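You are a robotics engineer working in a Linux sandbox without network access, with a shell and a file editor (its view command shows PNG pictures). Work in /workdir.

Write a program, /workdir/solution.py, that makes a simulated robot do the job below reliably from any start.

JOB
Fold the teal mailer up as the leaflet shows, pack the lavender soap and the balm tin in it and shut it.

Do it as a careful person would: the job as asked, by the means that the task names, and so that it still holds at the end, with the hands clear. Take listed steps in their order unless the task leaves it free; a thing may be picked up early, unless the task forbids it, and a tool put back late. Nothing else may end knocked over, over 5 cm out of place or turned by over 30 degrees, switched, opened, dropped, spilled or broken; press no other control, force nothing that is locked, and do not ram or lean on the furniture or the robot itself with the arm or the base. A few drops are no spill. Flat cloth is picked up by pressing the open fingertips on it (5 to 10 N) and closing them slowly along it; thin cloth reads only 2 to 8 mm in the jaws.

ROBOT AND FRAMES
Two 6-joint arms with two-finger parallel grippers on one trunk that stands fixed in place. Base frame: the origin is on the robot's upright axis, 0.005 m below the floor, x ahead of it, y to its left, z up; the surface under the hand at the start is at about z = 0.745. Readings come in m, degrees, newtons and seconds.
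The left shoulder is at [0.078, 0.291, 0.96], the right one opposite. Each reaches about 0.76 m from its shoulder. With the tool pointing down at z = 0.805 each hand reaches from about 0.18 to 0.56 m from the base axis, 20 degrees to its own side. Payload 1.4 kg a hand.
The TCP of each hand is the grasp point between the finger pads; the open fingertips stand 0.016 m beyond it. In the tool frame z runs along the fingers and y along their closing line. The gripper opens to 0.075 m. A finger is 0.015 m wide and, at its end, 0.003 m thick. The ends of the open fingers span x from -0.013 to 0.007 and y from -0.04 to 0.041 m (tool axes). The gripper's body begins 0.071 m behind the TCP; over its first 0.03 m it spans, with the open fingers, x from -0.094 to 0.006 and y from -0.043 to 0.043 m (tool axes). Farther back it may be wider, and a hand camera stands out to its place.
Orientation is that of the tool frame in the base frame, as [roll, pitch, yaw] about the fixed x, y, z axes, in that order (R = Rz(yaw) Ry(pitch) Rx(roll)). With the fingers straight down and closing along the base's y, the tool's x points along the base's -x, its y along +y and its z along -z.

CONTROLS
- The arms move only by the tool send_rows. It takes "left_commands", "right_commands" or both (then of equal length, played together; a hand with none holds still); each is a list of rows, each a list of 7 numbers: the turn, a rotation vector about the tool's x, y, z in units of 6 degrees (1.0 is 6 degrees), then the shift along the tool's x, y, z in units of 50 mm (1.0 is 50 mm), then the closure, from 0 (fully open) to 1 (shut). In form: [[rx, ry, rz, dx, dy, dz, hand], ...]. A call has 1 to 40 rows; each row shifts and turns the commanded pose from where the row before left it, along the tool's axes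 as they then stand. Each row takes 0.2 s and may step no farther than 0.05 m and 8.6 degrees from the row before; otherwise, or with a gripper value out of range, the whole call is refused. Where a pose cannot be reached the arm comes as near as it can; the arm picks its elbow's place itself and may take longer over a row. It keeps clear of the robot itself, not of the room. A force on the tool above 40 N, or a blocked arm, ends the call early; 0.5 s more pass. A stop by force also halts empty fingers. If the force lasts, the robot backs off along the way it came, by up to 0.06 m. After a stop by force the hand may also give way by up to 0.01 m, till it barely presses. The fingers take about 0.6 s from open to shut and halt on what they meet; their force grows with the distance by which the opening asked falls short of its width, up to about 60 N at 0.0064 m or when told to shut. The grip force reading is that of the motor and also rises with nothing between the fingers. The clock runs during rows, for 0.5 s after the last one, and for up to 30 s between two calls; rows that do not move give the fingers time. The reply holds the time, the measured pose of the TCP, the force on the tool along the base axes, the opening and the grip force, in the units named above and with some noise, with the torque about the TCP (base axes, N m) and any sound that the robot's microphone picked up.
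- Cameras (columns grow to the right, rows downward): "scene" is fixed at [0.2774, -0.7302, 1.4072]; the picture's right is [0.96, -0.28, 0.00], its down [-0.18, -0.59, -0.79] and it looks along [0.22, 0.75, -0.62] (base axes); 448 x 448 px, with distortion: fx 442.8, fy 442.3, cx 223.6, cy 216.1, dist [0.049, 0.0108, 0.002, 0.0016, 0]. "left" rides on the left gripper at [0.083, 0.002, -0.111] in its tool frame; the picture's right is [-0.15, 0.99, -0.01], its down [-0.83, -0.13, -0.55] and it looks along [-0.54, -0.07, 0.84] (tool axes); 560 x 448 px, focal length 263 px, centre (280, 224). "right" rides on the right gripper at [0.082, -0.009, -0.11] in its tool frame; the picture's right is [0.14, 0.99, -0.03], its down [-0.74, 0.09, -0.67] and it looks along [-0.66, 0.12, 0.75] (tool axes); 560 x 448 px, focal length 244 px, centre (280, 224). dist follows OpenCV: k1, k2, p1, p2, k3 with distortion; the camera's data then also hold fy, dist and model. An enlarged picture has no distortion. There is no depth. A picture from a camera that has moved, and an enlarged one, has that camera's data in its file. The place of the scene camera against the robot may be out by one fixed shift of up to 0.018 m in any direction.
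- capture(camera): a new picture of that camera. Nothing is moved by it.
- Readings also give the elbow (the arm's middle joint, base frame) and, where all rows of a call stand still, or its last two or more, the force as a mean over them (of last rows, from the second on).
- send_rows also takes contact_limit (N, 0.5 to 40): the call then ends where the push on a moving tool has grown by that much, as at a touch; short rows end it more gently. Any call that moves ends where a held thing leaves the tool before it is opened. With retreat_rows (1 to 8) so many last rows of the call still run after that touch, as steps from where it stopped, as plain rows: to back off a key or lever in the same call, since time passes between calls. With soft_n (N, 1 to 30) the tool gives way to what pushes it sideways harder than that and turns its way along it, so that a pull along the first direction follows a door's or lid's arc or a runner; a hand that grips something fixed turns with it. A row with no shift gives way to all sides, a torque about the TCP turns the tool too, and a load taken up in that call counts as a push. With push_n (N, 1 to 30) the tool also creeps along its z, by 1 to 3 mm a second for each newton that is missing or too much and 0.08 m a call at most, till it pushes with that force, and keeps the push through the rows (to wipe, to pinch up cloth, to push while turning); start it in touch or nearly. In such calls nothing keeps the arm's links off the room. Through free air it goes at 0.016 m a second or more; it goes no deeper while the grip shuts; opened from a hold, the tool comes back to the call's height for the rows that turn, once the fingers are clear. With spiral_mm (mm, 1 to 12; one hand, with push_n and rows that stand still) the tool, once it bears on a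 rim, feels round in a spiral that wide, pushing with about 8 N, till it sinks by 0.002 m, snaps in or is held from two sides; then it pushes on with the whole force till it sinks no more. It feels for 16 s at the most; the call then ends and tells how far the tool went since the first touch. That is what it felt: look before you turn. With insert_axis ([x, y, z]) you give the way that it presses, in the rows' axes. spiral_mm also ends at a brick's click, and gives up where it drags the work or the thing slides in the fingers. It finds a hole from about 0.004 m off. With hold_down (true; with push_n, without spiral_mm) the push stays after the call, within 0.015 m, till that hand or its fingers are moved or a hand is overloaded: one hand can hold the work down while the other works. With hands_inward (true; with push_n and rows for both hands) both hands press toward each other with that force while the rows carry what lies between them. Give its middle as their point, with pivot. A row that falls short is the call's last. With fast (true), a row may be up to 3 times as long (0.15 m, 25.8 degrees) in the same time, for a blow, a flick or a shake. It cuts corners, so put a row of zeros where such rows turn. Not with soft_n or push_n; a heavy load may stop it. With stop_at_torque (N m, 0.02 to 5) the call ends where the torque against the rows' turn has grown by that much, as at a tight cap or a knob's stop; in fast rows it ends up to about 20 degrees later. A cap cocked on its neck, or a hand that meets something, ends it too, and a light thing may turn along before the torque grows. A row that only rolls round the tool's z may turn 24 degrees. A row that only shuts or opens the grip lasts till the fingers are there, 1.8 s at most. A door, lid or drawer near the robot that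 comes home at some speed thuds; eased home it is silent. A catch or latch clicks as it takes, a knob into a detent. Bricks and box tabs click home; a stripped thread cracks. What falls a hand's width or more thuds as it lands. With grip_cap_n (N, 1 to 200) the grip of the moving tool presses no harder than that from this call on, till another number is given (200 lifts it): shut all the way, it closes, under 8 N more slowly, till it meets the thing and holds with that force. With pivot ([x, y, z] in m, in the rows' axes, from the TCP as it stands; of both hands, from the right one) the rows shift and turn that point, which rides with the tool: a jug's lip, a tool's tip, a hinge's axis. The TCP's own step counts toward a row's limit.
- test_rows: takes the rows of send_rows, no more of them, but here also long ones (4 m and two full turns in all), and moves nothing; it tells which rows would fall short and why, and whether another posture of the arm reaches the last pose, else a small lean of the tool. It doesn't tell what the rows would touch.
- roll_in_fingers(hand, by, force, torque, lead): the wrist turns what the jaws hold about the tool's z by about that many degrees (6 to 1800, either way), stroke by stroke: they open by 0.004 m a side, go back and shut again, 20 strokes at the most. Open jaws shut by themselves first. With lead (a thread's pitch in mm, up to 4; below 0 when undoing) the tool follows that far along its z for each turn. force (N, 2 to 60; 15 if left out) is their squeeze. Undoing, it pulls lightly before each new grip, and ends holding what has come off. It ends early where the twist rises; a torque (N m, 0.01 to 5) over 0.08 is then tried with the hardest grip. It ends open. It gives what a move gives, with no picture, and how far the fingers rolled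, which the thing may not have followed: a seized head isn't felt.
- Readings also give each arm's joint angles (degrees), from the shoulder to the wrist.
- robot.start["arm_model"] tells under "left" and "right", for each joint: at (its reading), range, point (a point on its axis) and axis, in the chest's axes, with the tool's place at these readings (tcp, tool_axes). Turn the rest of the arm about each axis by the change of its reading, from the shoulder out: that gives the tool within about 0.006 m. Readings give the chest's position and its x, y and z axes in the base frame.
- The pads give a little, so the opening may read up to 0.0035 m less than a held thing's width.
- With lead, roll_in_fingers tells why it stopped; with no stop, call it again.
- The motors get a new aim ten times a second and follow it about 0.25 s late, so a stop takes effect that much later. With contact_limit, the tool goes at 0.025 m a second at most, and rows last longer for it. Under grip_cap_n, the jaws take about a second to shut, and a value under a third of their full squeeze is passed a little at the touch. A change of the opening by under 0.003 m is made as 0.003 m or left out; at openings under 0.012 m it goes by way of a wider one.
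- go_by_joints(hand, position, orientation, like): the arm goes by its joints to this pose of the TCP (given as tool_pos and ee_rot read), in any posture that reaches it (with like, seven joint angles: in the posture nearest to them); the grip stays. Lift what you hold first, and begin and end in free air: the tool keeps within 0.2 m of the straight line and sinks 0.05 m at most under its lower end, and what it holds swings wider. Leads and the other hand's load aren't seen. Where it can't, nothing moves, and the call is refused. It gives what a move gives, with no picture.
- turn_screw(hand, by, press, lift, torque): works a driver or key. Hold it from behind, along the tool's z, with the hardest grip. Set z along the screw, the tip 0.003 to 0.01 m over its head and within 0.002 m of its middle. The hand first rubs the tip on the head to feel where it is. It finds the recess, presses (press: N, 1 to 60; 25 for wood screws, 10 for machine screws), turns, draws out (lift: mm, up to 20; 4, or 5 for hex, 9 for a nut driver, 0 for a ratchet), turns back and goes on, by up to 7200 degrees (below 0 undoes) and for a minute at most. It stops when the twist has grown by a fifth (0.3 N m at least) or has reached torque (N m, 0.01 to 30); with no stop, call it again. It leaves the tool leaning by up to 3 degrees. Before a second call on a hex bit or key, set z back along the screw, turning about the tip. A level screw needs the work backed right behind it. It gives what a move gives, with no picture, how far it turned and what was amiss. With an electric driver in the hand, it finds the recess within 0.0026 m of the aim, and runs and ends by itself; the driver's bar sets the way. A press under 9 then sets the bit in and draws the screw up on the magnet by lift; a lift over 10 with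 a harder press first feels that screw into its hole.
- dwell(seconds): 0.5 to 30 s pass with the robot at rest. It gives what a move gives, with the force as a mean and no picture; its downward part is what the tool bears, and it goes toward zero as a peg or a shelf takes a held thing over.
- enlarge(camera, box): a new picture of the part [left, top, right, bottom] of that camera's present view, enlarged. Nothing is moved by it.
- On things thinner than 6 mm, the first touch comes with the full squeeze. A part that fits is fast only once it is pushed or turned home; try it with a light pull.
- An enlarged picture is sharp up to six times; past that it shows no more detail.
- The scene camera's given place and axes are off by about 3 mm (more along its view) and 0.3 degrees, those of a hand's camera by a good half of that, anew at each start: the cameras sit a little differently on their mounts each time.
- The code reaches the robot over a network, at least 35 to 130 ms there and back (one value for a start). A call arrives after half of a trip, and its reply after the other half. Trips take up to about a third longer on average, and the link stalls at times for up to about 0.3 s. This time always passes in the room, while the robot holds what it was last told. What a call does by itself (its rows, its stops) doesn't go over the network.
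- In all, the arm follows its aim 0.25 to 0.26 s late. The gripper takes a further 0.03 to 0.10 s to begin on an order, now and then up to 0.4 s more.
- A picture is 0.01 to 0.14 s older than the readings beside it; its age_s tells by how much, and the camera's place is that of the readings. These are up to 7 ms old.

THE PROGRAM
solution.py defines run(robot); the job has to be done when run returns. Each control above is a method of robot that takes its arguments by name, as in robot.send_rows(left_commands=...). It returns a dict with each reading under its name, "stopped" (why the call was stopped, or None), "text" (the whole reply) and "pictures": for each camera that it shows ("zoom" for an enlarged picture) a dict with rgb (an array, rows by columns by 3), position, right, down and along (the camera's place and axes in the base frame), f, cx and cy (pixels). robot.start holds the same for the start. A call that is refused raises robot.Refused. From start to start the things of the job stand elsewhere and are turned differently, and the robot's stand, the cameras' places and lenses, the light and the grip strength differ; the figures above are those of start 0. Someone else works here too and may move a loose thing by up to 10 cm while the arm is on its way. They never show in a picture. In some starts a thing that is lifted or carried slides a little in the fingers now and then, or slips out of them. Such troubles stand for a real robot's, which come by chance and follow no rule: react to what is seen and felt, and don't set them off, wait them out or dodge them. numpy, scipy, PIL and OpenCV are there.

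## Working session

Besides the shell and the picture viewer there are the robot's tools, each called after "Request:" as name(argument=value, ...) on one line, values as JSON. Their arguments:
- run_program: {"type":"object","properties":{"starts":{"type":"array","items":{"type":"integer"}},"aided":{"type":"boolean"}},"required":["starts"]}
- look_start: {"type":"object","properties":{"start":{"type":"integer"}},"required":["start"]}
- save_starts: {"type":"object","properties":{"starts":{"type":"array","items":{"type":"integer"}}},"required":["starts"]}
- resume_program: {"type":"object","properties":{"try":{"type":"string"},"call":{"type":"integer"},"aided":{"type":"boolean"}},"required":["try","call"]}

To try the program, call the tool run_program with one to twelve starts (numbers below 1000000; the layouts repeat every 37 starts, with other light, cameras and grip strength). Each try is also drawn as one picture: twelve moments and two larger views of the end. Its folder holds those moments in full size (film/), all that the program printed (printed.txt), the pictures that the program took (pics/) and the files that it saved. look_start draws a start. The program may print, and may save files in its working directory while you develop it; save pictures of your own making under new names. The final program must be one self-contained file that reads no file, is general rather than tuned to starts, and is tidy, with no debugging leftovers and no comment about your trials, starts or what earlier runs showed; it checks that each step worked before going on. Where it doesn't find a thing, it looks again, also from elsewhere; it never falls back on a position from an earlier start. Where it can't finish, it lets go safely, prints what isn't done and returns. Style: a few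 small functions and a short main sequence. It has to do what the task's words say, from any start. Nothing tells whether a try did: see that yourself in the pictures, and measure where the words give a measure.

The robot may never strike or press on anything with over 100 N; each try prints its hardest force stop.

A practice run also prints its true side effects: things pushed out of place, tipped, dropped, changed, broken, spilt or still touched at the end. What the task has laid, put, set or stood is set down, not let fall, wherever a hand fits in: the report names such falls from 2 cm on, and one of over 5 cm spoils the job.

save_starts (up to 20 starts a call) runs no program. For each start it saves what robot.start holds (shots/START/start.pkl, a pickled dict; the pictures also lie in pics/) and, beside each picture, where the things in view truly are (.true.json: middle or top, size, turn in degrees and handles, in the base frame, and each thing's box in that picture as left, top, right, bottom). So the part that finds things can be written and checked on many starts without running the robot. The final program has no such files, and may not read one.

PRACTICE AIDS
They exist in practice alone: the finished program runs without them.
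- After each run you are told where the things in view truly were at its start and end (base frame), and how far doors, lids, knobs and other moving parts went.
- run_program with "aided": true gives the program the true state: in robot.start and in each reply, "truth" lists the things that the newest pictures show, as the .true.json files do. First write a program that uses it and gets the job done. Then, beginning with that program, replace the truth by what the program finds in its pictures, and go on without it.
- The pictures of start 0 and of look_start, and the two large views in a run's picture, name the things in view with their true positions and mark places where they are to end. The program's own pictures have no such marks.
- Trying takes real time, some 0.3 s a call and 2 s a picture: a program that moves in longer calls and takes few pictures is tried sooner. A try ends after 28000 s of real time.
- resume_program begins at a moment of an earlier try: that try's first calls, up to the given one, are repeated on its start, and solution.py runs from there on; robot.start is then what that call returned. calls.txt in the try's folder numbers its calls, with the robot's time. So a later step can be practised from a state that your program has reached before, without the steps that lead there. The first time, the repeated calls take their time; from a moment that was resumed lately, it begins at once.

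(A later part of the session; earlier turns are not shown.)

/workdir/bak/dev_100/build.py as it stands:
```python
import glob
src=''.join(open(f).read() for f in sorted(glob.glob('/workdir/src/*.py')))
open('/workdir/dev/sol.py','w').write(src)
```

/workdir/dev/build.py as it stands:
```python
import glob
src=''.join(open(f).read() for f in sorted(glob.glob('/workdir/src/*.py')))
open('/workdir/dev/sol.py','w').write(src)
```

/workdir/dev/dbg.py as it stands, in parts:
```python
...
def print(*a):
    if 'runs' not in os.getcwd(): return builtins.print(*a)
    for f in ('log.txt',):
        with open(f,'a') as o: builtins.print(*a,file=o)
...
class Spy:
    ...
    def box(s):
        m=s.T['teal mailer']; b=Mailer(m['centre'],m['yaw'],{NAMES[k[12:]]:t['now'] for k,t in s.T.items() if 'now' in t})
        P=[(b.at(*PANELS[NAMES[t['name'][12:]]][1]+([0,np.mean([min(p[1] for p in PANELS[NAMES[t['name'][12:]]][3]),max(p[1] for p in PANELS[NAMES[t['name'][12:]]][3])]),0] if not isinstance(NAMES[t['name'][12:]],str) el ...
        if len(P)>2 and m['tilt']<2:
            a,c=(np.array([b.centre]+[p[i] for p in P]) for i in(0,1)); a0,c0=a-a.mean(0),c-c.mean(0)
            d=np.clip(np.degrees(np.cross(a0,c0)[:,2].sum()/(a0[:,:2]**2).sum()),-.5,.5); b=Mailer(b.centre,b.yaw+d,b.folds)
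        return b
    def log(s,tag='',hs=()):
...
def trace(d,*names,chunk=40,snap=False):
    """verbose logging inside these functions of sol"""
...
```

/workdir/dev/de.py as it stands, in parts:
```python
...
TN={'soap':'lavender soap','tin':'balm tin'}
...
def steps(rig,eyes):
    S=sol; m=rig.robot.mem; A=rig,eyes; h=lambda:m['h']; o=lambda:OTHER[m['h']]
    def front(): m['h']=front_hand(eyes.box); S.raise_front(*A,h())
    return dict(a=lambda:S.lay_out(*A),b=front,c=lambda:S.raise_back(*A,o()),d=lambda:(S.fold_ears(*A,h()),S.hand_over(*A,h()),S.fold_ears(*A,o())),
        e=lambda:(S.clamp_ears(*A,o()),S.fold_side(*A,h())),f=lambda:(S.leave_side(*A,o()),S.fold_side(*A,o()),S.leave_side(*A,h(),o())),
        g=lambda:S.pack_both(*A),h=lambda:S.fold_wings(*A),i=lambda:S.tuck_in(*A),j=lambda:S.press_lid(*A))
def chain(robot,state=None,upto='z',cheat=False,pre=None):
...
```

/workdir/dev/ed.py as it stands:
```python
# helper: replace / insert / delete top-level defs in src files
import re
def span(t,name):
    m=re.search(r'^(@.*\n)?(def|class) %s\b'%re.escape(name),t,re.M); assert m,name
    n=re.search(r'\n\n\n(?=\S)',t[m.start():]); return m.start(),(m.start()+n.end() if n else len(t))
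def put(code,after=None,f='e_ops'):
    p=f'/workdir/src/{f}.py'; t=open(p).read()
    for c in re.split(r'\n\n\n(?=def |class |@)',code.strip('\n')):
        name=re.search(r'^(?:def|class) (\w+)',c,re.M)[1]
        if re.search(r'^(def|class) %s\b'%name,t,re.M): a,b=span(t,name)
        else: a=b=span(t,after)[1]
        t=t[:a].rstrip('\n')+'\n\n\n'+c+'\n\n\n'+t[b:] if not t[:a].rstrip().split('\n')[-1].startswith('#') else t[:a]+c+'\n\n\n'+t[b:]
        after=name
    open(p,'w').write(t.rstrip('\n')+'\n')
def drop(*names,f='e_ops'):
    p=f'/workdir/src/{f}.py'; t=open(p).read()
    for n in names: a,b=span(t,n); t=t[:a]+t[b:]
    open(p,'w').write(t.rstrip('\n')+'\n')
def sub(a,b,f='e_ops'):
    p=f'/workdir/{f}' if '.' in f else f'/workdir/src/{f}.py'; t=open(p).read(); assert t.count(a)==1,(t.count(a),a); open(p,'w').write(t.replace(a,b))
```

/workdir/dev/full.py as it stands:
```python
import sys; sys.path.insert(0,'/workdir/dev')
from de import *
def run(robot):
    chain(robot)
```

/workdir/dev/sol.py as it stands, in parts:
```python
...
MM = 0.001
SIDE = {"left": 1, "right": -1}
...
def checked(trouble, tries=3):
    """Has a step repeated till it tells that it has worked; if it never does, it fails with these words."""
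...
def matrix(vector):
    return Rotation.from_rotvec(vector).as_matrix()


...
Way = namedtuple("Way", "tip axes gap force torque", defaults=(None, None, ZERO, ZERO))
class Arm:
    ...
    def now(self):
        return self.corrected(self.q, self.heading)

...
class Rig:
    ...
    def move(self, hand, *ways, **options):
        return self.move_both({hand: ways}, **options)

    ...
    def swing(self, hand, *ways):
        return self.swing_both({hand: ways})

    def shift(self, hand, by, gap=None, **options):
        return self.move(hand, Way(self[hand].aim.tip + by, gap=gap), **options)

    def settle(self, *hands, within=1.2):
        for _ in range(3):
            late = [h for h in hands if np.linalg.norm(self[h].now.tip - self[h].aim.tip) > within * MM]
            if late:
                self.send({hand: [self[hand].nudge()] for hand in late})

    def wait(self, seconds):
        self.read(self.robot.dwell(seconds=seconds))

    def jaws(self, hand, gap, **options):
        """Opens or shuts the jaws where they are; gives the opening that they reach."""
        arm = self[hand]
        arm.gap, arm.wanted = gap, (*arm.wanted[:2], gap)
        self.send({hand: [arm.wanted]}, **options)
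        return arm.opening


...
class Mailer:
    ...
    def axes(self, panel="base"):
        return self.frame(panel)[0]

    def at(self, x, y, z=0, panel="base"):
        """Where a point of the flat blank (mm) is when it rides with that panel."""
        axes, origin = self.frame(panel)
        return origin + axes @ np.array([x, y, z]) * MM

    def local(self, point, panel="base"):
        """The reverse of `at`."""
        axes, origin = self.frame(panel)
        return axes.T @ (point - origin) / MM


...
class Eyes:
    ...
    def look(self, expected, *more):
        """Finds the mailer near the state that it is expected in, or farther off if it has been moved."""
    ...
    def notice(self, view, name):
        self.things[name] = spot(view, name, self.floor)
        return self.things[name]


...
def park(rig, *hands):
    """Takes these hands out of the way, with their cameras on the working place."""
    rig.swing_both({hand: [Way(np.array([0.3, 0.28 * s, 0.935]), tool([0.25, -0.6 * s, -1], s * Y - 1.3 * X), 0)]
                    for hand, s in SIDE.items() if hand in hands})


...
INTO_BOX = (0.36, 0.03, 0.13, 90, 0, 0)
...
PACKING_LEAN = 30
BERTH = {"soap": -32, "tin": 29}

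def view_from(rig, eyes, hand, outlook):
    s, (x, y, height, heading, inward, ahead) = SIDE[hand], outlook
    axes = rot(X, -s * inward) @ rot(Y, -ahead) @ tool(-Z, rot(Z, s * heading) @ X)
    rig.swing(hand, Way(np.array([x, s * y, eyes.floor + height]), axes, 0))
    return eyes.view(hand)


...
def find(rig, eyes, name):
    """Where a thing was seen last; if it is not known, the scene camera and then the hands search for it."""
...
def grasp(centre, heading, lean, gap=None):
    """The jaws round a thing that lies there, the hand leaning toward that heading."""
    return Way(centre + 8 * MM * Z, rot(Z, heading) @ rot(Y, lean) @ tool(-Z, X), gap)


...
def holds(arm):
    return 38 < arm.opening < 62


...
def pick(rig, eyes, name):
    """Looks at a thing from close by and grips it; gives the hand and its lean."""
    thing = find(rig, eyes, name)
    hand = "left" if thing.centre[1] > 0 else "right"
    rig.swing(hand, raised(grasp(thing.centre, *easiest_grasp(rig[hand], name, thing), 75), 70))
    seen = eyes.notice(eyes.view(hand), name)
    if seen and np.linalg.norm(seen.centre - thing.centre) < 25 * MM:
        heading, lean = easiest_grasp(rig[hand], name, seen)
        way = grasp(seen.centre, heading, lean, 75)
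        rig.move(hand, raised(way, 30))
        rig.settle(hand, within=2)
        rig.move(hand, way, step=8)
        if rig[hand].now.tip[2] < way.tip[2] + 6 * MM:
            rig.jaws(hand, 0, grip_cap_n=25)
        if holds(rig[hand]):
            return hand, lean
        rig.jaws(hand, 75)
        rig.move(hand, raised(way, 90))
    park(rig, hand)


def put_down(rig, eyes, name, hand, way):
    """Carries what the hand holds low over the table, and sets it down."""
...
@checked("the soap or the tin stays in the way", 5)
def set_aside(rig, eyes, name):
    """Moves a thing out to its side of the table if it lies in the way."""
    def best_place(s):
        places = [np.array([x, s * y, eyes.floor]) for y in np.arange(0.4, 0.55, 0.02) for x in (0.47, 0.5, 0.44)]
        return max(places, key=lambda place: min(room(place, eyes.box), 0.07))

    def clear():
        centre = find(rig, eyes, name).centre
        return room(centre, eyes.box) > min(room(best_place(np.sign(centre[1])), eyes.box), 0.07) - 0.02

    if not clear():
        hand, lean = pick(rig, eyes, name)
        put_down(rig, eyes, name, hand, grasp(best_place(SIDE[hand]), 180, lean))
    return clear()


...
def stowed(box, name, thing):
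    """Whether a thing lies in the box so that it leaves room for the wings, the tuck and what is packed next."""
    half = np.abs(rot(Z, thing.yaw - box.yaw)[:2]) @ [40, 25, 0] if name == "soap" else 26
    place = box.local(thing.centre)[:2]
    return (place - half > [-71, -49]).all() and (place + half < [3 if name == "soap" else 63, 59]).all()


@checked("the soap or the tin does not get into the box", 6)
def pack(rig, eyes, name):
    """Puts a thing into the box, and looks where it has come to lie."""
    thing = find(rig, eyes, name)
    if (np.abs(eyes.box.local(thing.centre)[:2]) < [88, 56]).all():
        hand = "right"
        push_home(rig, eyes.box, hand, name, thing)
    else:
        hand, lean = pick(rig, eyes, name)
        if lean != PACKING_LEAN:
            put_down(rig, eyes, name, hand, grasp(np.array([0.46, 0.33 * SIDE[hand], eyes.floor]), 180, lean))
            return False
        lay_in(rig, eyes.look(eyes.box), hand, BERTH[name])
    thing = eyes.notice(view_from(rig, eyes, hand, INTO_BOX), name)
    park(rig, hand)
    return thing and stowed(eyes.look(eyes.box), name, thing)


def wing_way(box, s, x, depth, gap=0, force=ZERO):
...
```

Request:
resume_program(try="114_start17", call=376, aided=true)

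```text
start 17: the program ran to its end; ended at 613 s after 93 calls; force stops 0; side effects: lavender soap was let fall 3 cm into its place; picture: runs/117_start17/film.png
truly, at the start (base frame, m): teal mailer middle [0.504, 0.068, 0.749], turned 175.0 degrees; lavender soap middle [0.298, -0.403, 0.759], turned 141.0 degrees; teal mailer inside top [0.503, 0.064, 0.751], turned 175.0 degrees; balm tin middle [0.366, 0.314, 0.756], turned 39.0 degrees; teal mailer right inner wall middle [0.312, 0.084, 0.749], turned to 0.0 degrees (shut 90.0, open 0.0); teal mailer right wall top middle [0.347, 0.081, 0.749], turned to 0.0 degrees (shut 90.0, open 0.0); teal mailer right outer wall middle [0.383, 0.078, 0.749], turned to -0.0 degrees (shut 90.0, open 0.0); teal mailer right front ear middle [0.401, 0.164, 0.749], turned to -0.0 degrees (shut 90.0, open 0.0); teal mailer right back ear middle [0.387, -0.01, 0.749], turned to 0.0 degrees (shut 90.0, open 0.0); teal mailer right lid wing middle [0.388, -0.1, 0.749], turned to 0.0 degrees (shut 90.0, open 0.0); teal mailer front wall middle [0.511, 0.156, 0.749], turned to 0.0 degrees (shut 90.0, open 0.0); teal mailer tuck flap middle [0.482, -0.191, 0.749], turned to -0.0 degrees (shut 90.0, open 0.0); teal mailer lid middle [0.489, -0.108, 0.749], turned to -0.0 degrees (shut 90.0, open 0.0); teal mailer back wall middle [0.496, -0.021, 0.749], turned to -0.0 degrees (shut 90.0, open 0.0); teal mailer left front ear middle [0.621, 0.146, 0.749], turned to -0.0 degrees (shut 90.0, open 0.0); teal mailer left lid wing middle [0.59, -0.116, 0.749], turned to 0.0 degrees (shut 90.0, open 0.0)
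truly, at the end (base frame, m): teal mailer middle [0.431, 0.108, 0.749], turned -90.0 degrees; lavender soap middle [0.433, 0.096, 0.762], turned -179.0 degrees; teal mailer inside top [0.435, 0.108, 0.751], turned -90.0 degrees; balm tin middle [0.47, 0.394, 0.756], turned 39.0 degrees; teal mailer left wall top middle [0.43, 0.193, 0.814], turned to 88.3 degrees (shut 90.0, open 0.0); teal mailer left lid wing middle [0.489, 0.209, 0.869], turned to 0.4 degrees (shut 90.0, open 0.0); teal mailer left outer wall middle [0.43, 0.196, 0.782], turned to 89.6 degrees (shut 90.0, open 0.0); teal mailer left inner wall middle [0.43, 0.189, 0.783], turned to 91.0 degrees (shut 90.0, open 0.0); teal mailer front wall middle [0.374, 0.107, 0.781], turned to 89.4 degrees (shut 90.0, open 0.0); teal mailer tuck flap middle [0.493, 0.108, 0.953], turned to -0.3 degrees (shut 90.0, open 0.0); teal mailer lid middle [0.49, 0.108, 0.869], turned to -1.7 degrees (shut 90.0, open 0.0); teal mailer back wall middle [0.487, 0.108, 0.782], turned to 89.5 degrees (shut 90.0, open 0.0); teal mailer right wall top middle [0.431, 0.022, 0.814], turned to 89.7 degrees (shut 90.0, open 0.0); teal mailer right inner wall middle [0.431, 0.026, 0.782], turned to 89.6 degrees (shut 90.0, open 0.0); teal mailer right outer wall middle [0.431, 0.019, 0.782], turned to 89.6 degrees (shut 90.0, open 0.0); teal mailer right lid wing middle [0.491, 0.007, 0.869], turned to 0.1 degrees (shut 90.0, open 0.0)
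truly, parts that move: teal mailer right inner wall turns from 90 (shut) to 0 (open) degrees: 0 at the start, 0 to 89.6 on the way, 89.6 at the end; teal mailer right wall top turns from 90 (shut) to 0 (open) degrees: 0 at the start, 0 to 89.7 on the way, 89.7 at the end; teal mailer right outer wall turns from 90 (shut) to 0 (open) degrees: -0 at the start, -0 to 89.6 on the way, 89.6 at the end; teal mailer right front ear turns from 90 (shut) to 0 (open) degrees: -0 at the start, -0 to 89.5 on the way, 89.5 at the end; teal mailer right back ear turns from 90 (shut) to 0 (open) degrees: 0 at the start, 0 to 89.5 on the way, 89.5 at the end; teal mailer right lid wing turns from 90 (shut) to 0 (open) degrees: 0 at the start, 0 to 0.1 on the way, 0.1 at the end; teal mailer front wall turns from 90 (shut) to 0 (open) degrees: 0 at the start, 0 to 89.4 on the way, 89.4 at the end; teal mailer tuck flap turns from 90 (shut) to 0 (open) degrees: -0 at the start, -0.3 to -0 on the way, -0.3 at the end
```

```bash
cd /workdir; dev/lg 1 | cut -c1-240; cat runs/117_start17/printed.txt | tail -5
```

```text
=== 117_start17
[381] notice soap right (([ 298., -409.]), 141) ([0.298, -0.403, 0.759], 141.0, 0)
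[393] notice soap right (([ 451., -329.]), 0) ([0.454, -0.329, 0.759], 180.0, 0)
[396] notice soap right (([ 450., -330.]), 180) ([0.454, -0.329, 0.759], 180.0, 0)
[404] pack box[375 -4 749] y-86 F89 B89 L-3 | d[1.5 0.3 0. ] dy-0.2 
[413] dropped box[374 -4 749] y-87 soap[17 0 13] F89 B89 L-3
{'lavender soap': ([0.375, -0.021, 0.762], -176.0, 0), 'balm tin': ([0.47, 0.394, 0.756], 39.0, 0)}
[420] notice soap right (([372., -16.]), 3) ([0.375, -0.021, 0.762], -176.0, 0)
[424] pack box[374 -4 749] y-87 soap[17 0 13] F89 B89 L-3 | d[1.3 0.5 0. ] dy0.3 
> push_home
[425] . box[374 -4 749] y-87 r[169 -37 107] e[-1 -5 -2] f[0 -1 1] g0.0 soap[17 0 13] F89 B89 L-3
[426] . box[374 -4 749] y-87 r[12 -7 24] e[0 -4 -4] f[-1 0 0] g0.0 soap[17 0 13] F89 B89 L-3
[427] . box[389 24 749] y-87 r[1 -4 22] e[5 4 5] f[2 -2 3] g0.0 soap[15 0 13] F89 B89 L-2
[428] . box[389 24 749] y-87 r[31 -44 109] e[2 5 0] f[-1 1 0] g0.0 soap[15 0 13] F89 B89 L-2
[431] notice soap right (([388., 12.]), 3) ([0.39, 0.009, 0.762], -177.0, 0)
[435] pack box[389 24 749] y-87 soap[15 0 13] F89 B89 L-2 | d[1.2 0.3 0. ] dy0.1 
> push_home
[436] . box[389 24 749] y-87 r[171 -40 106] e[1 -7 -3] f[0 0 1] g0.0 soap[15 0 13] F89 B89 L-2
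[437] . box[389 24 749] y-87 r[13 -6 24] e[1 -5 -4] f[0 0 0] g0.0 soap[15 0 13] F89 B89 L-2
[438] . box[403 54 749] y-88 r[2 -3 22] e[4 4 5] f[2 -1 2] g0.0 soap[14 2 13] F89 B89 L-2
[439] . box[403 54 749] y-88 r[34 -49 108] e[3 0 -1] f[-2 2 0] g0.0 soap[14 2 13] F89 B89 L-2
[442] notice soap right (([403., 45.]), 2) ([0.405, 0.04, 0.762], -178.0, 0)
[446] pack box[403 54 749] y-88 soap[14 2 13] F89 B89 L-2 | d[1. 1.2 0. ] dy0.3 
> push_home
[447] . box[403 54 749] y-88 r[173 -34 103] e[3 -2 -6] f[0 0 1] g0.0 soap[14 2 13] F89 B89 L-2
[448] . box[403 54 749] y-88 r[9 -4 22] e[1 -4 -5] f[0 0 1] g0.0 soap[14 2 13] F89 B89 L-2
[449] . box[417 81 749] y-89 r[-3 -2 22] e[3 4 5] f[3 -2 3] g0.0 soap[13 3 13] F89 B90 L-2
[450] . box[417 81 749] y-89 r[28 -45 111] e[1 3 2] f[-2 2 0] g0.0 soap[13 2 13] F89 B90 L-2
[453] notice soap right (([419., 74.]), 1) ([0.419, 0.068, 0.762], -179.0, 0)
[457] pack box[417 81 749] y-89 soap[13 2 13] F89 B90 L-2 | d[1.3 1.4 0. ] dy0.2 
> push_home
[458] . box[417 81 749] y-89 r[168 -37 104] e[-2 -5 -5] f[0 -2 0] g0.0 soap[13 2 13] F89 B90 L-2
[459] . box[417 81 749] y-89 r[8 -2 22] e[0 -4 -6] f[-1 -1 2] g0.0 soap[13 2 13] F89 B90 L-2
[460] . box[431 108 749] y-90 r[-3 -1 22] e[2 4 4] f[3 -3 3] g0.0 soap[11 2 13] F89 B90 L-2
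[461] . box[431 108 749] y-90 r[29 -43 110] e[1 4 1] f[-2 1 0] g0.0 soap[12 2 13] F89 B90 L-2
[464] notice soap right (([433., 104.]), 178) ([0.433, 0.096, 0.762], -179.0, 0)
[468] pack box[431 108 749] y-90 soap[12 2 13] F89 B90 L-2 | d[0.9 0.7 0. ] dy0.2 
EXC Failure('the soap or the tin does not get into the box') ['<lambda>:59', 'pack_both:1505', 'repeated:36']
[468] exc box[431 108 749] y-90 l[-173 -131 187] e[0 -1 1] f[0 0 -1] g0.0 r[388 -133 185] e[0 0 -1] f[0 1 0] g0.0 soap[12 2 13] F89 B90 L-2
```

View /workdir/tmp/sheet0.png

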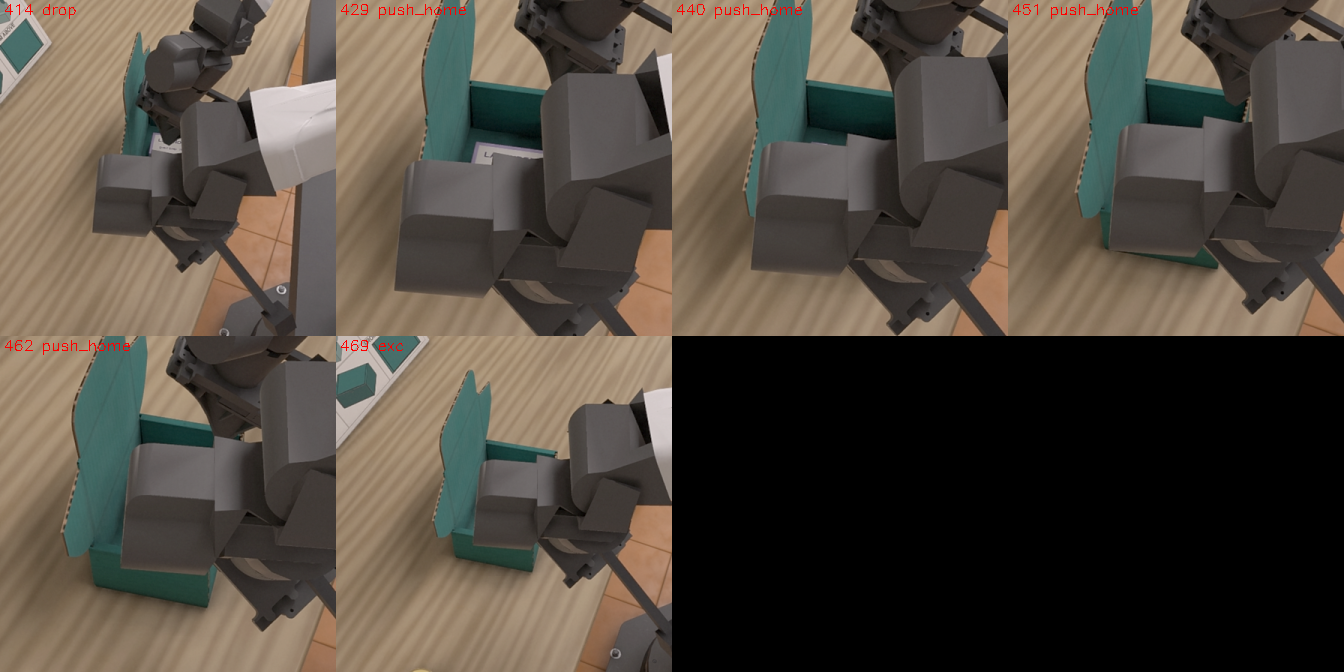

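```bash
cd /workdir
dev/py - <<'E'
from ed import *
drop('push_home'); drop('lay_in')
put('''def box_way(box, x, y=-35, z=97, gap=None):
    """The jaws round a thing at this place in or over the box (mm)."""
    return grasp(box.at(x, y, z), box.yaw - 90, PACKING_LEAN, gap)
''',after='set_aside')
put('''def lift_over(rig, box, hand, x):
    """Lifts what the hand holds over the box's wall."""
    rig.shift(hand, 18 * MM * Z, step=8)
    rig.move(hand, box_way(box, -SIDE[hand] * 170), step=20)
    rig.move(hand, box_way(box, x), box_way(box, x, 4, 72), step=20)
''',after='box_way')
put('''def regrip(rig, box, hand, x, y):
    """Grips a thing that lies off its place in the box, and lifts it a little."""
    rig.swing(hand, box_way(box, -SIDE[hand] * 170, gap=70))
    rig.move(hand, box_way(box, x), box_way(box, x, min(y, 4), 72), step=20)
    rig.settle(hand)
    rig.move(hand, box_way(box, x, y, 3), step=8)
    rig.jaws(hand, 0, grip_cap_n=25)
    rig.move(hand, box_way(box, x, y, 14), step=4)
''',after='lift_over')
put('''def set_in(rig, box, hand, x):
    """Sets what the hand still holds down in the box, and takes the hand out."""
    rig.settle(hand)
    if holds(rig[hand]):
        rig.move(hand, box_way(box, x, 7, 11.5), step=10)
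        rig.move(hand, box_way(box, x, 7, 1.5), step=3)
        rig.jaws(hand, rig[hand].opening + 7)
    rig.move(hand, box_way(box, x, -8, 67), box_way(box, x), box_way(box, -SIDE[hand] * 170))
''',after='regrip')
put('''@checked("the soap or the tin does not get into the box", 6)
def pack(rig, eyes, name):
    """Puts a thing into the box, and looks where it has come to lie."""
    x, y, _ = eyes.box.local(find(rig, eyes, name).centre)
    if abs(x) < 88 and abs(y) < 56:
        hand = "right"
        regrip(rig, eyes.box, hand, x, y)
    else:
        hand, lean = pick(rig, eyes, name)
        if lean != PACKING_LEAN:
            put_down(rig, eyes, name, hand, grasp(np.array([0.46, 0.33 * SIDE[hand], eyes.floor]), 180, lean))
            return False
        lift_over(rig, eyes.look(eyes.box), hand, BERTH[name])
    set_in(rig, eyes.box, hand, BERTH[name])
    thing = eyes.notice(view_from(rig, eyes, hand, INTO_BOX), name)
    park(rig, hand)
    return thing and stowed(eyes.look(eyes.box), name, thing)
''')
sub('3 if name == "soap" else 63','5 if name == "soap" else 63','e_ops')
sub('"soap": -32','"soap": -34','e_ops')
E
python3 dev/build.py; grep -n -B3 -A3 "def pack(" dev/sol.py
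sed -i 's/S.fold_side(\*A,o()),S.leave_side/S.fold_side(*A,o()),S.seat_sides(rig,eyes.box),S.leave_side/' dev/de.py; grep -n seat_sides dev/de.py bak/src_114/*
cat > dev/droptest.py <<'E'
from de import *
def dropper(d,plan):
    """plan: list per lift_over call of (shift mm in box frame, turn deg) or None"""
    f=sol.lift_over; rig=d.rig; plan=list(plan)
    def w(rig,box,h,x):
        p=plan.pop(0) if plan else None; f(rig,box,h,x)
        if p:
            mv=rig.move; at=rig[h].aim; mv(h,Way(at.tip+box.axes()@np.array(p[0])*MM,matrix(box.axes()@np.radians(p[1]))@at.axes)); rig.jaws(h,62); rig.wait(1); mv(h,at); rig.jaws(h,0); d.capture(camera=h); d.log('dropped'); print({k:(v['centre'],v['yaw'],v['tilt']) for k,v in d.T.items() if k in TN.values()})
    sol.lift_over=w
E
cat > solution.py <<'E'
import sys; sys.path.insert(0,'/workdir/dev')
from droptest import *
def run(robot):
    d=chain(robot,'114_start17/f',upto='g',pre=lambda d:(dropper(d,[([50,0,-30],[0,0,10]),([17,-12,-35],[0,0,0])]),trace(d,'regrip')))
E
```

```text
1374-
1375-
1376-@checked("the soap or the tin does not get into the box", 6)
1377:def pack(rig, eyes, name):
1378-    """Puts a thing into the box, and looks where it has come to lie."""
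1379-    x, y, _ = eyes.box.local(find(rig, eyes, name).centre)
1380-    if abs(x) < 88 and abs(y) < 56:
dev/de.py:58:        e=lambda:(S.clamp_ears(*A,o()),S.fold_side(*A,h())),f=lambda:(S.leave_side(*A,o()),S.fold_side(*A,o()),S.seat_sides(rig,eyes.box),S.leave_side(*A,h(),o())),
bak/src_114/e_ops.py:456:def seat_sides(rig, box):
bak/src_114/e_ops.py:500:    seat_sides(rig, eyes.box)
```

Request:
resume_program(try="114_start17", call=376, aided=true)

```text
start 17: the program ran to its end; ended at 652 s after 133 calls; force stops 0; side effects: none; picture: runs/118_start17/film.png
truly, at the start (base frame, m): teal mailer middle [0.504, 0.068, 0.749], turned 175.0 degrees; lavender soap middle [0.298, -0.403, 0.759], turned 141.0 degrees; teal mailer inside top [0.503, 0.064, 0.751], turned 175.0 degrees; balm tin middle [0.366, 0.314, 0.756], turned 39.0 degrees; teal mailer right inner wall middle [0.312, 0.084, 0.749], turned to 0.0 degrees (shut 90.0, open 0.0); teal mailer right wall top middle [0.347, 0.081, 0.749], turned to 0.0 degrees (shut 90.0, open 0.0); teal mailer right outer wall middle [0.383, 0.078, 0.749], turned to -0.0 degrees (shut 90.0, open 0.0); teal mailer right front ear middle [0.401, 0.164, 0.749], turned to -0.0 degrees (shut 90.0, open 0.0); teal mailer right back ear middle [0.387, -0.01, 0.749], turned to 0.0 degrees (shut 90.0, open 0.0); teal mailer right lid wing middle [0.388, -0.1, 0.749], turned to 0.0 degrees (shut 90.0, open 0.0); teal mailer front wall middle [0.511, 0.156, 0.749], turned to 0.0 degrees (shut 90.0, open 0.0); teal mailer tuck flap middle [0.482, -0.191, 0.749], turned to -0.0 degrees (shut 90.0, open 0.0); teal mailer lid middle [0.489, -0.108, 0.749], turned to -0.0 degrees (shut 90.0,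 open 0.0); teal mailer back wall middle [0.496, -0.021, 0.749], turned to -0.0 degrees (shut 90.0, open 0.0); teal mailer left front ear middle [0.621, 0.146, 0.749], turned to -0.0 degrees (shut 90.0, open 0.0); teal mailer left lid wing middle [0.59, -0.116, 0.749], turned to 0.0 degrees (shut 90.0, open 0.0)
truly, at the end (base frame, m): teal mailer middle [0.389, -0.024, 0.749], turned -84.0 degrees; lavender soap middle [0.394, -0.004, 0.762], turned -168.0 degrees; teal mailer inside top [0.393, -0.023, 0.751], turned -84.0 degrees; balm tin middle [0.387, -0.061, 0.759], turned 42.0 degrees; teal mailer right wall top middle [0.398, -0.109, 0.814], turned to 89.7 degrees (shut 90.0, open 0.0); teal mailer right lid wing middle [0.459, -0.118, 0.869], turned to 0.1 degrees (shut 90.0, open 0.0); teal mailer right front ear middle [0.367, -0.112, 0.781], turned to 89.5 degrees (shut 90.0, open 0.0); teal mailer left lid wing middle [0.438, 0.083, 0.869], turned to 0.4 degrees (shut 90.0, open 0.0); teal mailer right outer wall middle [0.399, -0.112, 0.782], turned to 89.6 degrees (shut 90.0, open 0.0); teal mailer right inner wall middle [0.398, -0.105, 0.782], turned to 89.6 degrees (shut 90.0, open 0.0); teal mailer left wall top middle [0.38, 0.061, 0.814], turned to 88.3 degrees (shut 90.0, open 0.0); teal mailer right back ear middle [0.43, -0.105, 0.781], turned to 89.5 degrees (shut 90.0, open 0.0); teal mailer left outer wall middle [0.38, 0.064, 0.782], turned to 89.6 degrees (shut 90.0, open 0.0); teal mailer left inner wall middle [0.381, 0.057, 0.783], turned to 91.0 degrees (shut 90.0, open 0.0); teal mailer tuck flap middle [0.453, -0.017, 0.953], turned to -0.3 degrees (shut 90.0, open 0.0); teal mailer front wall middle [0.333, -0.03, 0.781], turned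 to 89.4 degrees (shut 90.0, open 0.0)
truly, parts that move: teal mailer right inner wall turns from 90 (shut) to 0 (open) degrees: 0 at the start, 0 to 89.6 on the way, 89.6 at the end; teal mailer right wall top turns from 90 (shut) to 0 (open) degrees: 0 at the start, 0 to 89.7 on the way, 89.7 at the end; teal mailer right outer wall turns from 90 (shut) to 0 (open) degrees: -0 at the start, -0 to 89.6 on the way, 89.6 at the end; teal mailer right front ear turns from 90 (shut) to 0 (open) degrees: -0 at the start, -0 to 89.5 on the way, 89.5 at the end; teal mailer right back ear turns from 90 (shut) to 0 (open) degrees: 0 at the start, 0 to 89.5 on the way, 89.5 at the end; teal mailer right lid wing turns from 90 (shut) to 0 (open) degrees: 0 at the start, 0 to 0.1 on the way, 0.1 at the end; teal mailer front wall turns from 90 (shut) to 0 (open) degrees: 0 at the start, 0 to 89.4 on the way, 89.4 at the end; teal mailer tuck flap turns from 90 (shut) to 0 (open) degrees: -0 at the start, -0.3 to -0 on the way, -0.3 at the end
```

```bash
cd /workdir && dev/lg 1 | cut -c1-240; ls runs | tail -14; cat runs/113*/log.txt | tail -12 | cut -c1-250
```

```text
=== 118_start17
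[381] notice soap right (([ 297., -409.]), 141) ([0.298, -0.403, 0.759], 141.0, 0)
[392] notice soap right (([ 453., -330.]), 180) ([0.456, -0.328, 0.759], 180.0, 0)
[395] notice soap right (([ 454., -330.]), 179) ([0.456, -0.328, 0.759], 180.0, 0)
[403] pack box[375 -4 749] y-86 F89 B89 L-3 | d[1.4 0.2 0. ] dy-0.2 
[412] dropped box[375 -4 749] y-86 soap[19 0 13] F89 B89 L-3
{'lavender soap': ([0.376, -0.023, 0.762], -166.0, 0), 'balm tin': ([0.47, 0.394, 0.756], 39.0, 0)}
[418] notice soap right (([372., -18.]), 14) ([0.376, -0.023, 0.762], -166.0, 0)
[422] pack box[375 -4 749] y-86 soap[19 0 13] F89 B89 L-3 | d[1. 1. 0.] dy0.1 
> regrip
[423] . box[375 -4 749] y-86 r[171 -36 98] e[1 -4 -1] f[0 0 1] g70.4 soap[19 0 13] F89 B89 L-3
[424] . box[375 -4 749] y-86 r[17 -9 68] e[3 -5 -6] f[2 -2 0] g70.4 soap[19 0 13] F89 B89 L-3
[425] . box[375 -4 749] y-86 r[10 -3 75] e[-4 1 1] f[1 -2 -1] g70.4 soap[19 0 13] F89 B89 L-3
[426] . box[375 -4 749] y-86 r[17 -7 72] e[2 -3 -2] f[-2 0 -1] g70.4 soap[19 0 13] F89 B89 L-3
[427] . box[375 -4 749] y-86 r[16 -4 74] e[2 0 0] f[0 0 -1] g70.4 soap[19 0 13] F89 B89 L-3
[428] . box[375 -4 749] y-86 r[17 -4 3] e[3 0 -2] f[1 -1 1] g70.4 soap[19 0 13] F89 B89 L-3
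[429] . box[376 -2 749] y-86 r[19 -4 3] e[3 1 -2] f[1 1 2] g53.9 soap[16 -1 13] F89 B89 L-3
[430] . box[376 -2 749] y-86 r[21 -6 11] e[5 -1 -5] f[0 0 -2] g53.9 soap[19 -4 20] F89 B89 L-3
[439] notice soap right (([379., 34.]), 12) ([0.384, 0.03, 0.762], -169.0, 0)
[443] pack box[374 2 749] y-88 soap[-28 11 13] F89 B89 L-3 | d[0.7 0.3 0. ] dy0.1 
[445] notice tin left (([466., 398.]), 43) ([0.47, 0.394, 0.756], 39.0, 0)
[454] pack box[374 2 749] y-88 soap[-28 11 13] F89 B89 L-3 | d[0.4 0.4 0. ] dy0.2 
[463] dropped box[372 -4 749] y-86 soap[-29 11 13] tin[40 -9 10] F89 B89 L-3
{'lavender soap': ([0.381, 0.026, 0.762], -167.0, 0), 'balm tin': ([0.366, -0.044, 0.759], 41.0, 0)}
[469] notice tin left (([365., -42.]), 139) ([0.366, -0.044, 0.759], 41.0, 0)
[473] pack box[372 -4 749] y-86 soap[-29 11 13] tin[40 -9 10] F89 B89 L-3 | d[0.7 0.6 0. ] dy0.3 
> regrip
[474] . box[372 -4 749] y-86 r[169 -39 95] e[-1 -7 -4] f[0 1 1] g70.4 soap[-29 11 13] tin[40 -9 10] F89 B89 L-3
[475] . box[372 -4 749] y-86 r[39 -10 70] e[1 -1 -4] f[1 -1 0] g70.4 soap[-29 11 13] tin[40 -9 10] F89 B89 L-3
[476] . box[372 -4 749] y-86 r[36 -6 72] e[-2 3 -2] f[-1 2 -1] g70.4 soap[-29 11 13] tin[40 -9 10] F89 B89 L-3
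[477] . box[372 -4 749] y-86 r[39 -10 74] e[2 -1 0] f[-1 2 0] g70.4 soap[-29 11 13] tin[40 -9 10] F89 B89 L-3
[478] . box[372 -4 749] y-86 r[37 -10 71] e[0 0 -3] f[2 -2 0] g70.4 soap[-29 11 13] tin[40 -9 10] F89 B89 L-3
[479] . box[371 -6 749] y-85 r[30 -6 21] e[-6 2 16] f[3 -5 15] g69.8 soap[-29 11 13] tin[39 -8 10] F89 B89 L-2
[480] . box[383 -8 749] y-85 r[4 -5 22] e[-28 16 17] f[-1 -1 6] g0.0 soap[-30 12 14] tin[39 -9 10] F89 B89 L-2
[481] . box[383 -8 749] y-85 r[19 -18 22] e[-13 3 6] f[-1 0 0] g0.0 soap[-17 0 13] tin[39 -9 10] F89 B89 L-2
[486] notice tin right (([379., -45.]), 31) ([0.382, -0.047, 0.759], 41.0, 0)
[490] pack box[383 -8 749] y-85 soap[-17 0 13] tin[39 -4 10] F89 B89 L-2 | d[0.5 0.6 0. ] dy0.1 
> regrip
[491] . box[383 -8 749] y-85 r[169 -44 94] e[-1 -11 -5] f[-1 0 1] g70.1 soap[-17 0 13] tin[39 -4 10] F89 B89 L-2
[492] . box[383 -8 749] y-85 r[37 -10 72] e[0 -3 -2] f[2 -1 0] g70.1 soap[-17 0 13] tin[39 -4 10] F89 B89 L-2
[493] . box[383 -8 749] y-85 r[34 -4 75] e[-2 4 1] f[-1 3 -1] g70.1 soap[-17 0 13] tin[39 -4 10] F89 B89 L-2
[494] . box[383 -8 749] y-85 r[38 -10 73] e[1 -2 -1] f[-1 1 -1] g70.1 soap[-17 0 13] tin[39 -4 10] F89 B89 L-2
[496] . box[382 -10 749] y-84 r[33 -4 21] e[-2 3 16] f[2 -5 16] g69.8 soap[-17 1 13] tin[39 -4 10] F89 B89 L-2
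[497] . box[390 -23 749] y-84 r[8 5 22] e[-13 19 17] f[0 -1 5] g0.0 soap[-20 8 13] tin[37 -5 10] F89 B89 L-2
[498] . box[389 -24 749] y-84 r[19 -8 20] e[-2 5 4] f[0 0 -1] g0.0 soap[-19 7 13] tin[36 -5 10] F89 B89 L-2
[504] notice tin right (([385., -59.]), 1) ([0.387, -0.061, 0.759], 42.0, 0)
[508] pack box[389 -24 749] y-84 soap[-19 7 13] tin[37 -6 10] F89 B89 L-2 | d[1. 1.4 0. ] dy0.2 <g 508>
112_start14
112_start15
112_start8
113_start8
114_start16
114_start17
114_start18
114_start19
114_start4
114_start9
115_start17
116_start0
117_start17
118_start17
[294] clamp_ears box[385 1 739] y-92 t0 F82 B89 L-3 fe+92 be+90 fe-90 be-90
      look d[ 1.9 -0. -1. ] dy-0.1 
[305] pinch tab 79.7,1.4 o89.8 t70 F84 B89 g10.7/58N tip[82 16 21] f[-2 2 3]
[306] press tab 82.1,1.0 o90.0 t73 F84 B89 g8.5/59N tip[84 16 21] f[1 -1 3]
[307] press tab 80.9,1.0 o89.8 t73 F84 B89 g13.3/0N tip[86 14 20] f[2 1 1]
[309] press tab 82.0,0.9 o89.9 t73 F84 B89 g9.2/3N tip[85 14 22] f[0 0 -1]
   # 310 {'heard': 'click, click'}
[310] press tab 82.0,0.2 o89.7 t80 F84 B89 g9.2/3N tip[85 9 11] f[-2 -2 20]
[313] press tab 82.2,0.1 o90.0 t80 F84 B89 g8.5/59N tip[84 14 15] f[0 -3 14]
[316] fold_side box[386 -2 738] y-93 t0 F84 B89 L-3 fe+90 be+90 fe-90 be-90 o-90 t-80 i-100
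      look d[1.3 0.2 0. ] dy0.1 t-90/80 i-90/100
MARK 113_start8/e call 316
```

```bash
cd /workdir
dev/py - <<'E'
from ed import *
put('''def close_on(rig, hand, way):
    """Lowers the open jaws round a thing, and grips it unless a finger has landed on something."""
    rig.move(hand, way, step=8)
    if rig[hand].now.tip[2] < way.tip[2] + 6 * MM:
        rig.jaws(hand, 0, grip_cap_n=25)
    return holds(rig[hand])
''',after='holds')
sub('''        rig.move(hand, way, step=8)
        if rig[hand].now.tip[2] < way.tip[2] + 6 * MM:
            rig.jaws(hand, 0, grip_cap_n=25)
        if holds(rig[hand]):
            return hand, lean''','''        if close_on(rig, hand, way):
            return hand, lean''','e_ops')
sub('''    rig.move(hand, box_way(box, x, y, 3), step=8)
    rig.jaws(hand, 0, grip_cap_n=25)
    rig.move(hand, box_way(box, x, y, 14), step=4)''','''    held = close_on(rig, hand, box_way(box, x, y, 3))
    rig.move(hand, box_way(box, x, y, 14 if held else 60), step=4)''','e_ops')
sub('170, gap=70))','170, gap=64))','e_ops')
E
python3 dev/build.py && cp dev/full.py solution.py; grep -n -A12 "^def holds(" dev/sol.py
```

```text
1274:def holds(arm):
1275-    return 38 < arm.opening < 62
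1276-
1277-
1278-def close_on(rig, hand, way):
1279-    """Lowers the open jaws round a thing, and grips it unless a finger has landed on something."""
1280-    rig.move(hand, way, step=8)
1281-    if rig[hand].now.tip[2] < way.tip[2] + 6 * MM:
1282-        rig.jaws(hand, 0, grip_cap_n=25)
1283-    return holds(rig[hand])
1284-
1285-
1286-@checked("the soap or the tin cannot be gripped", 6)
```

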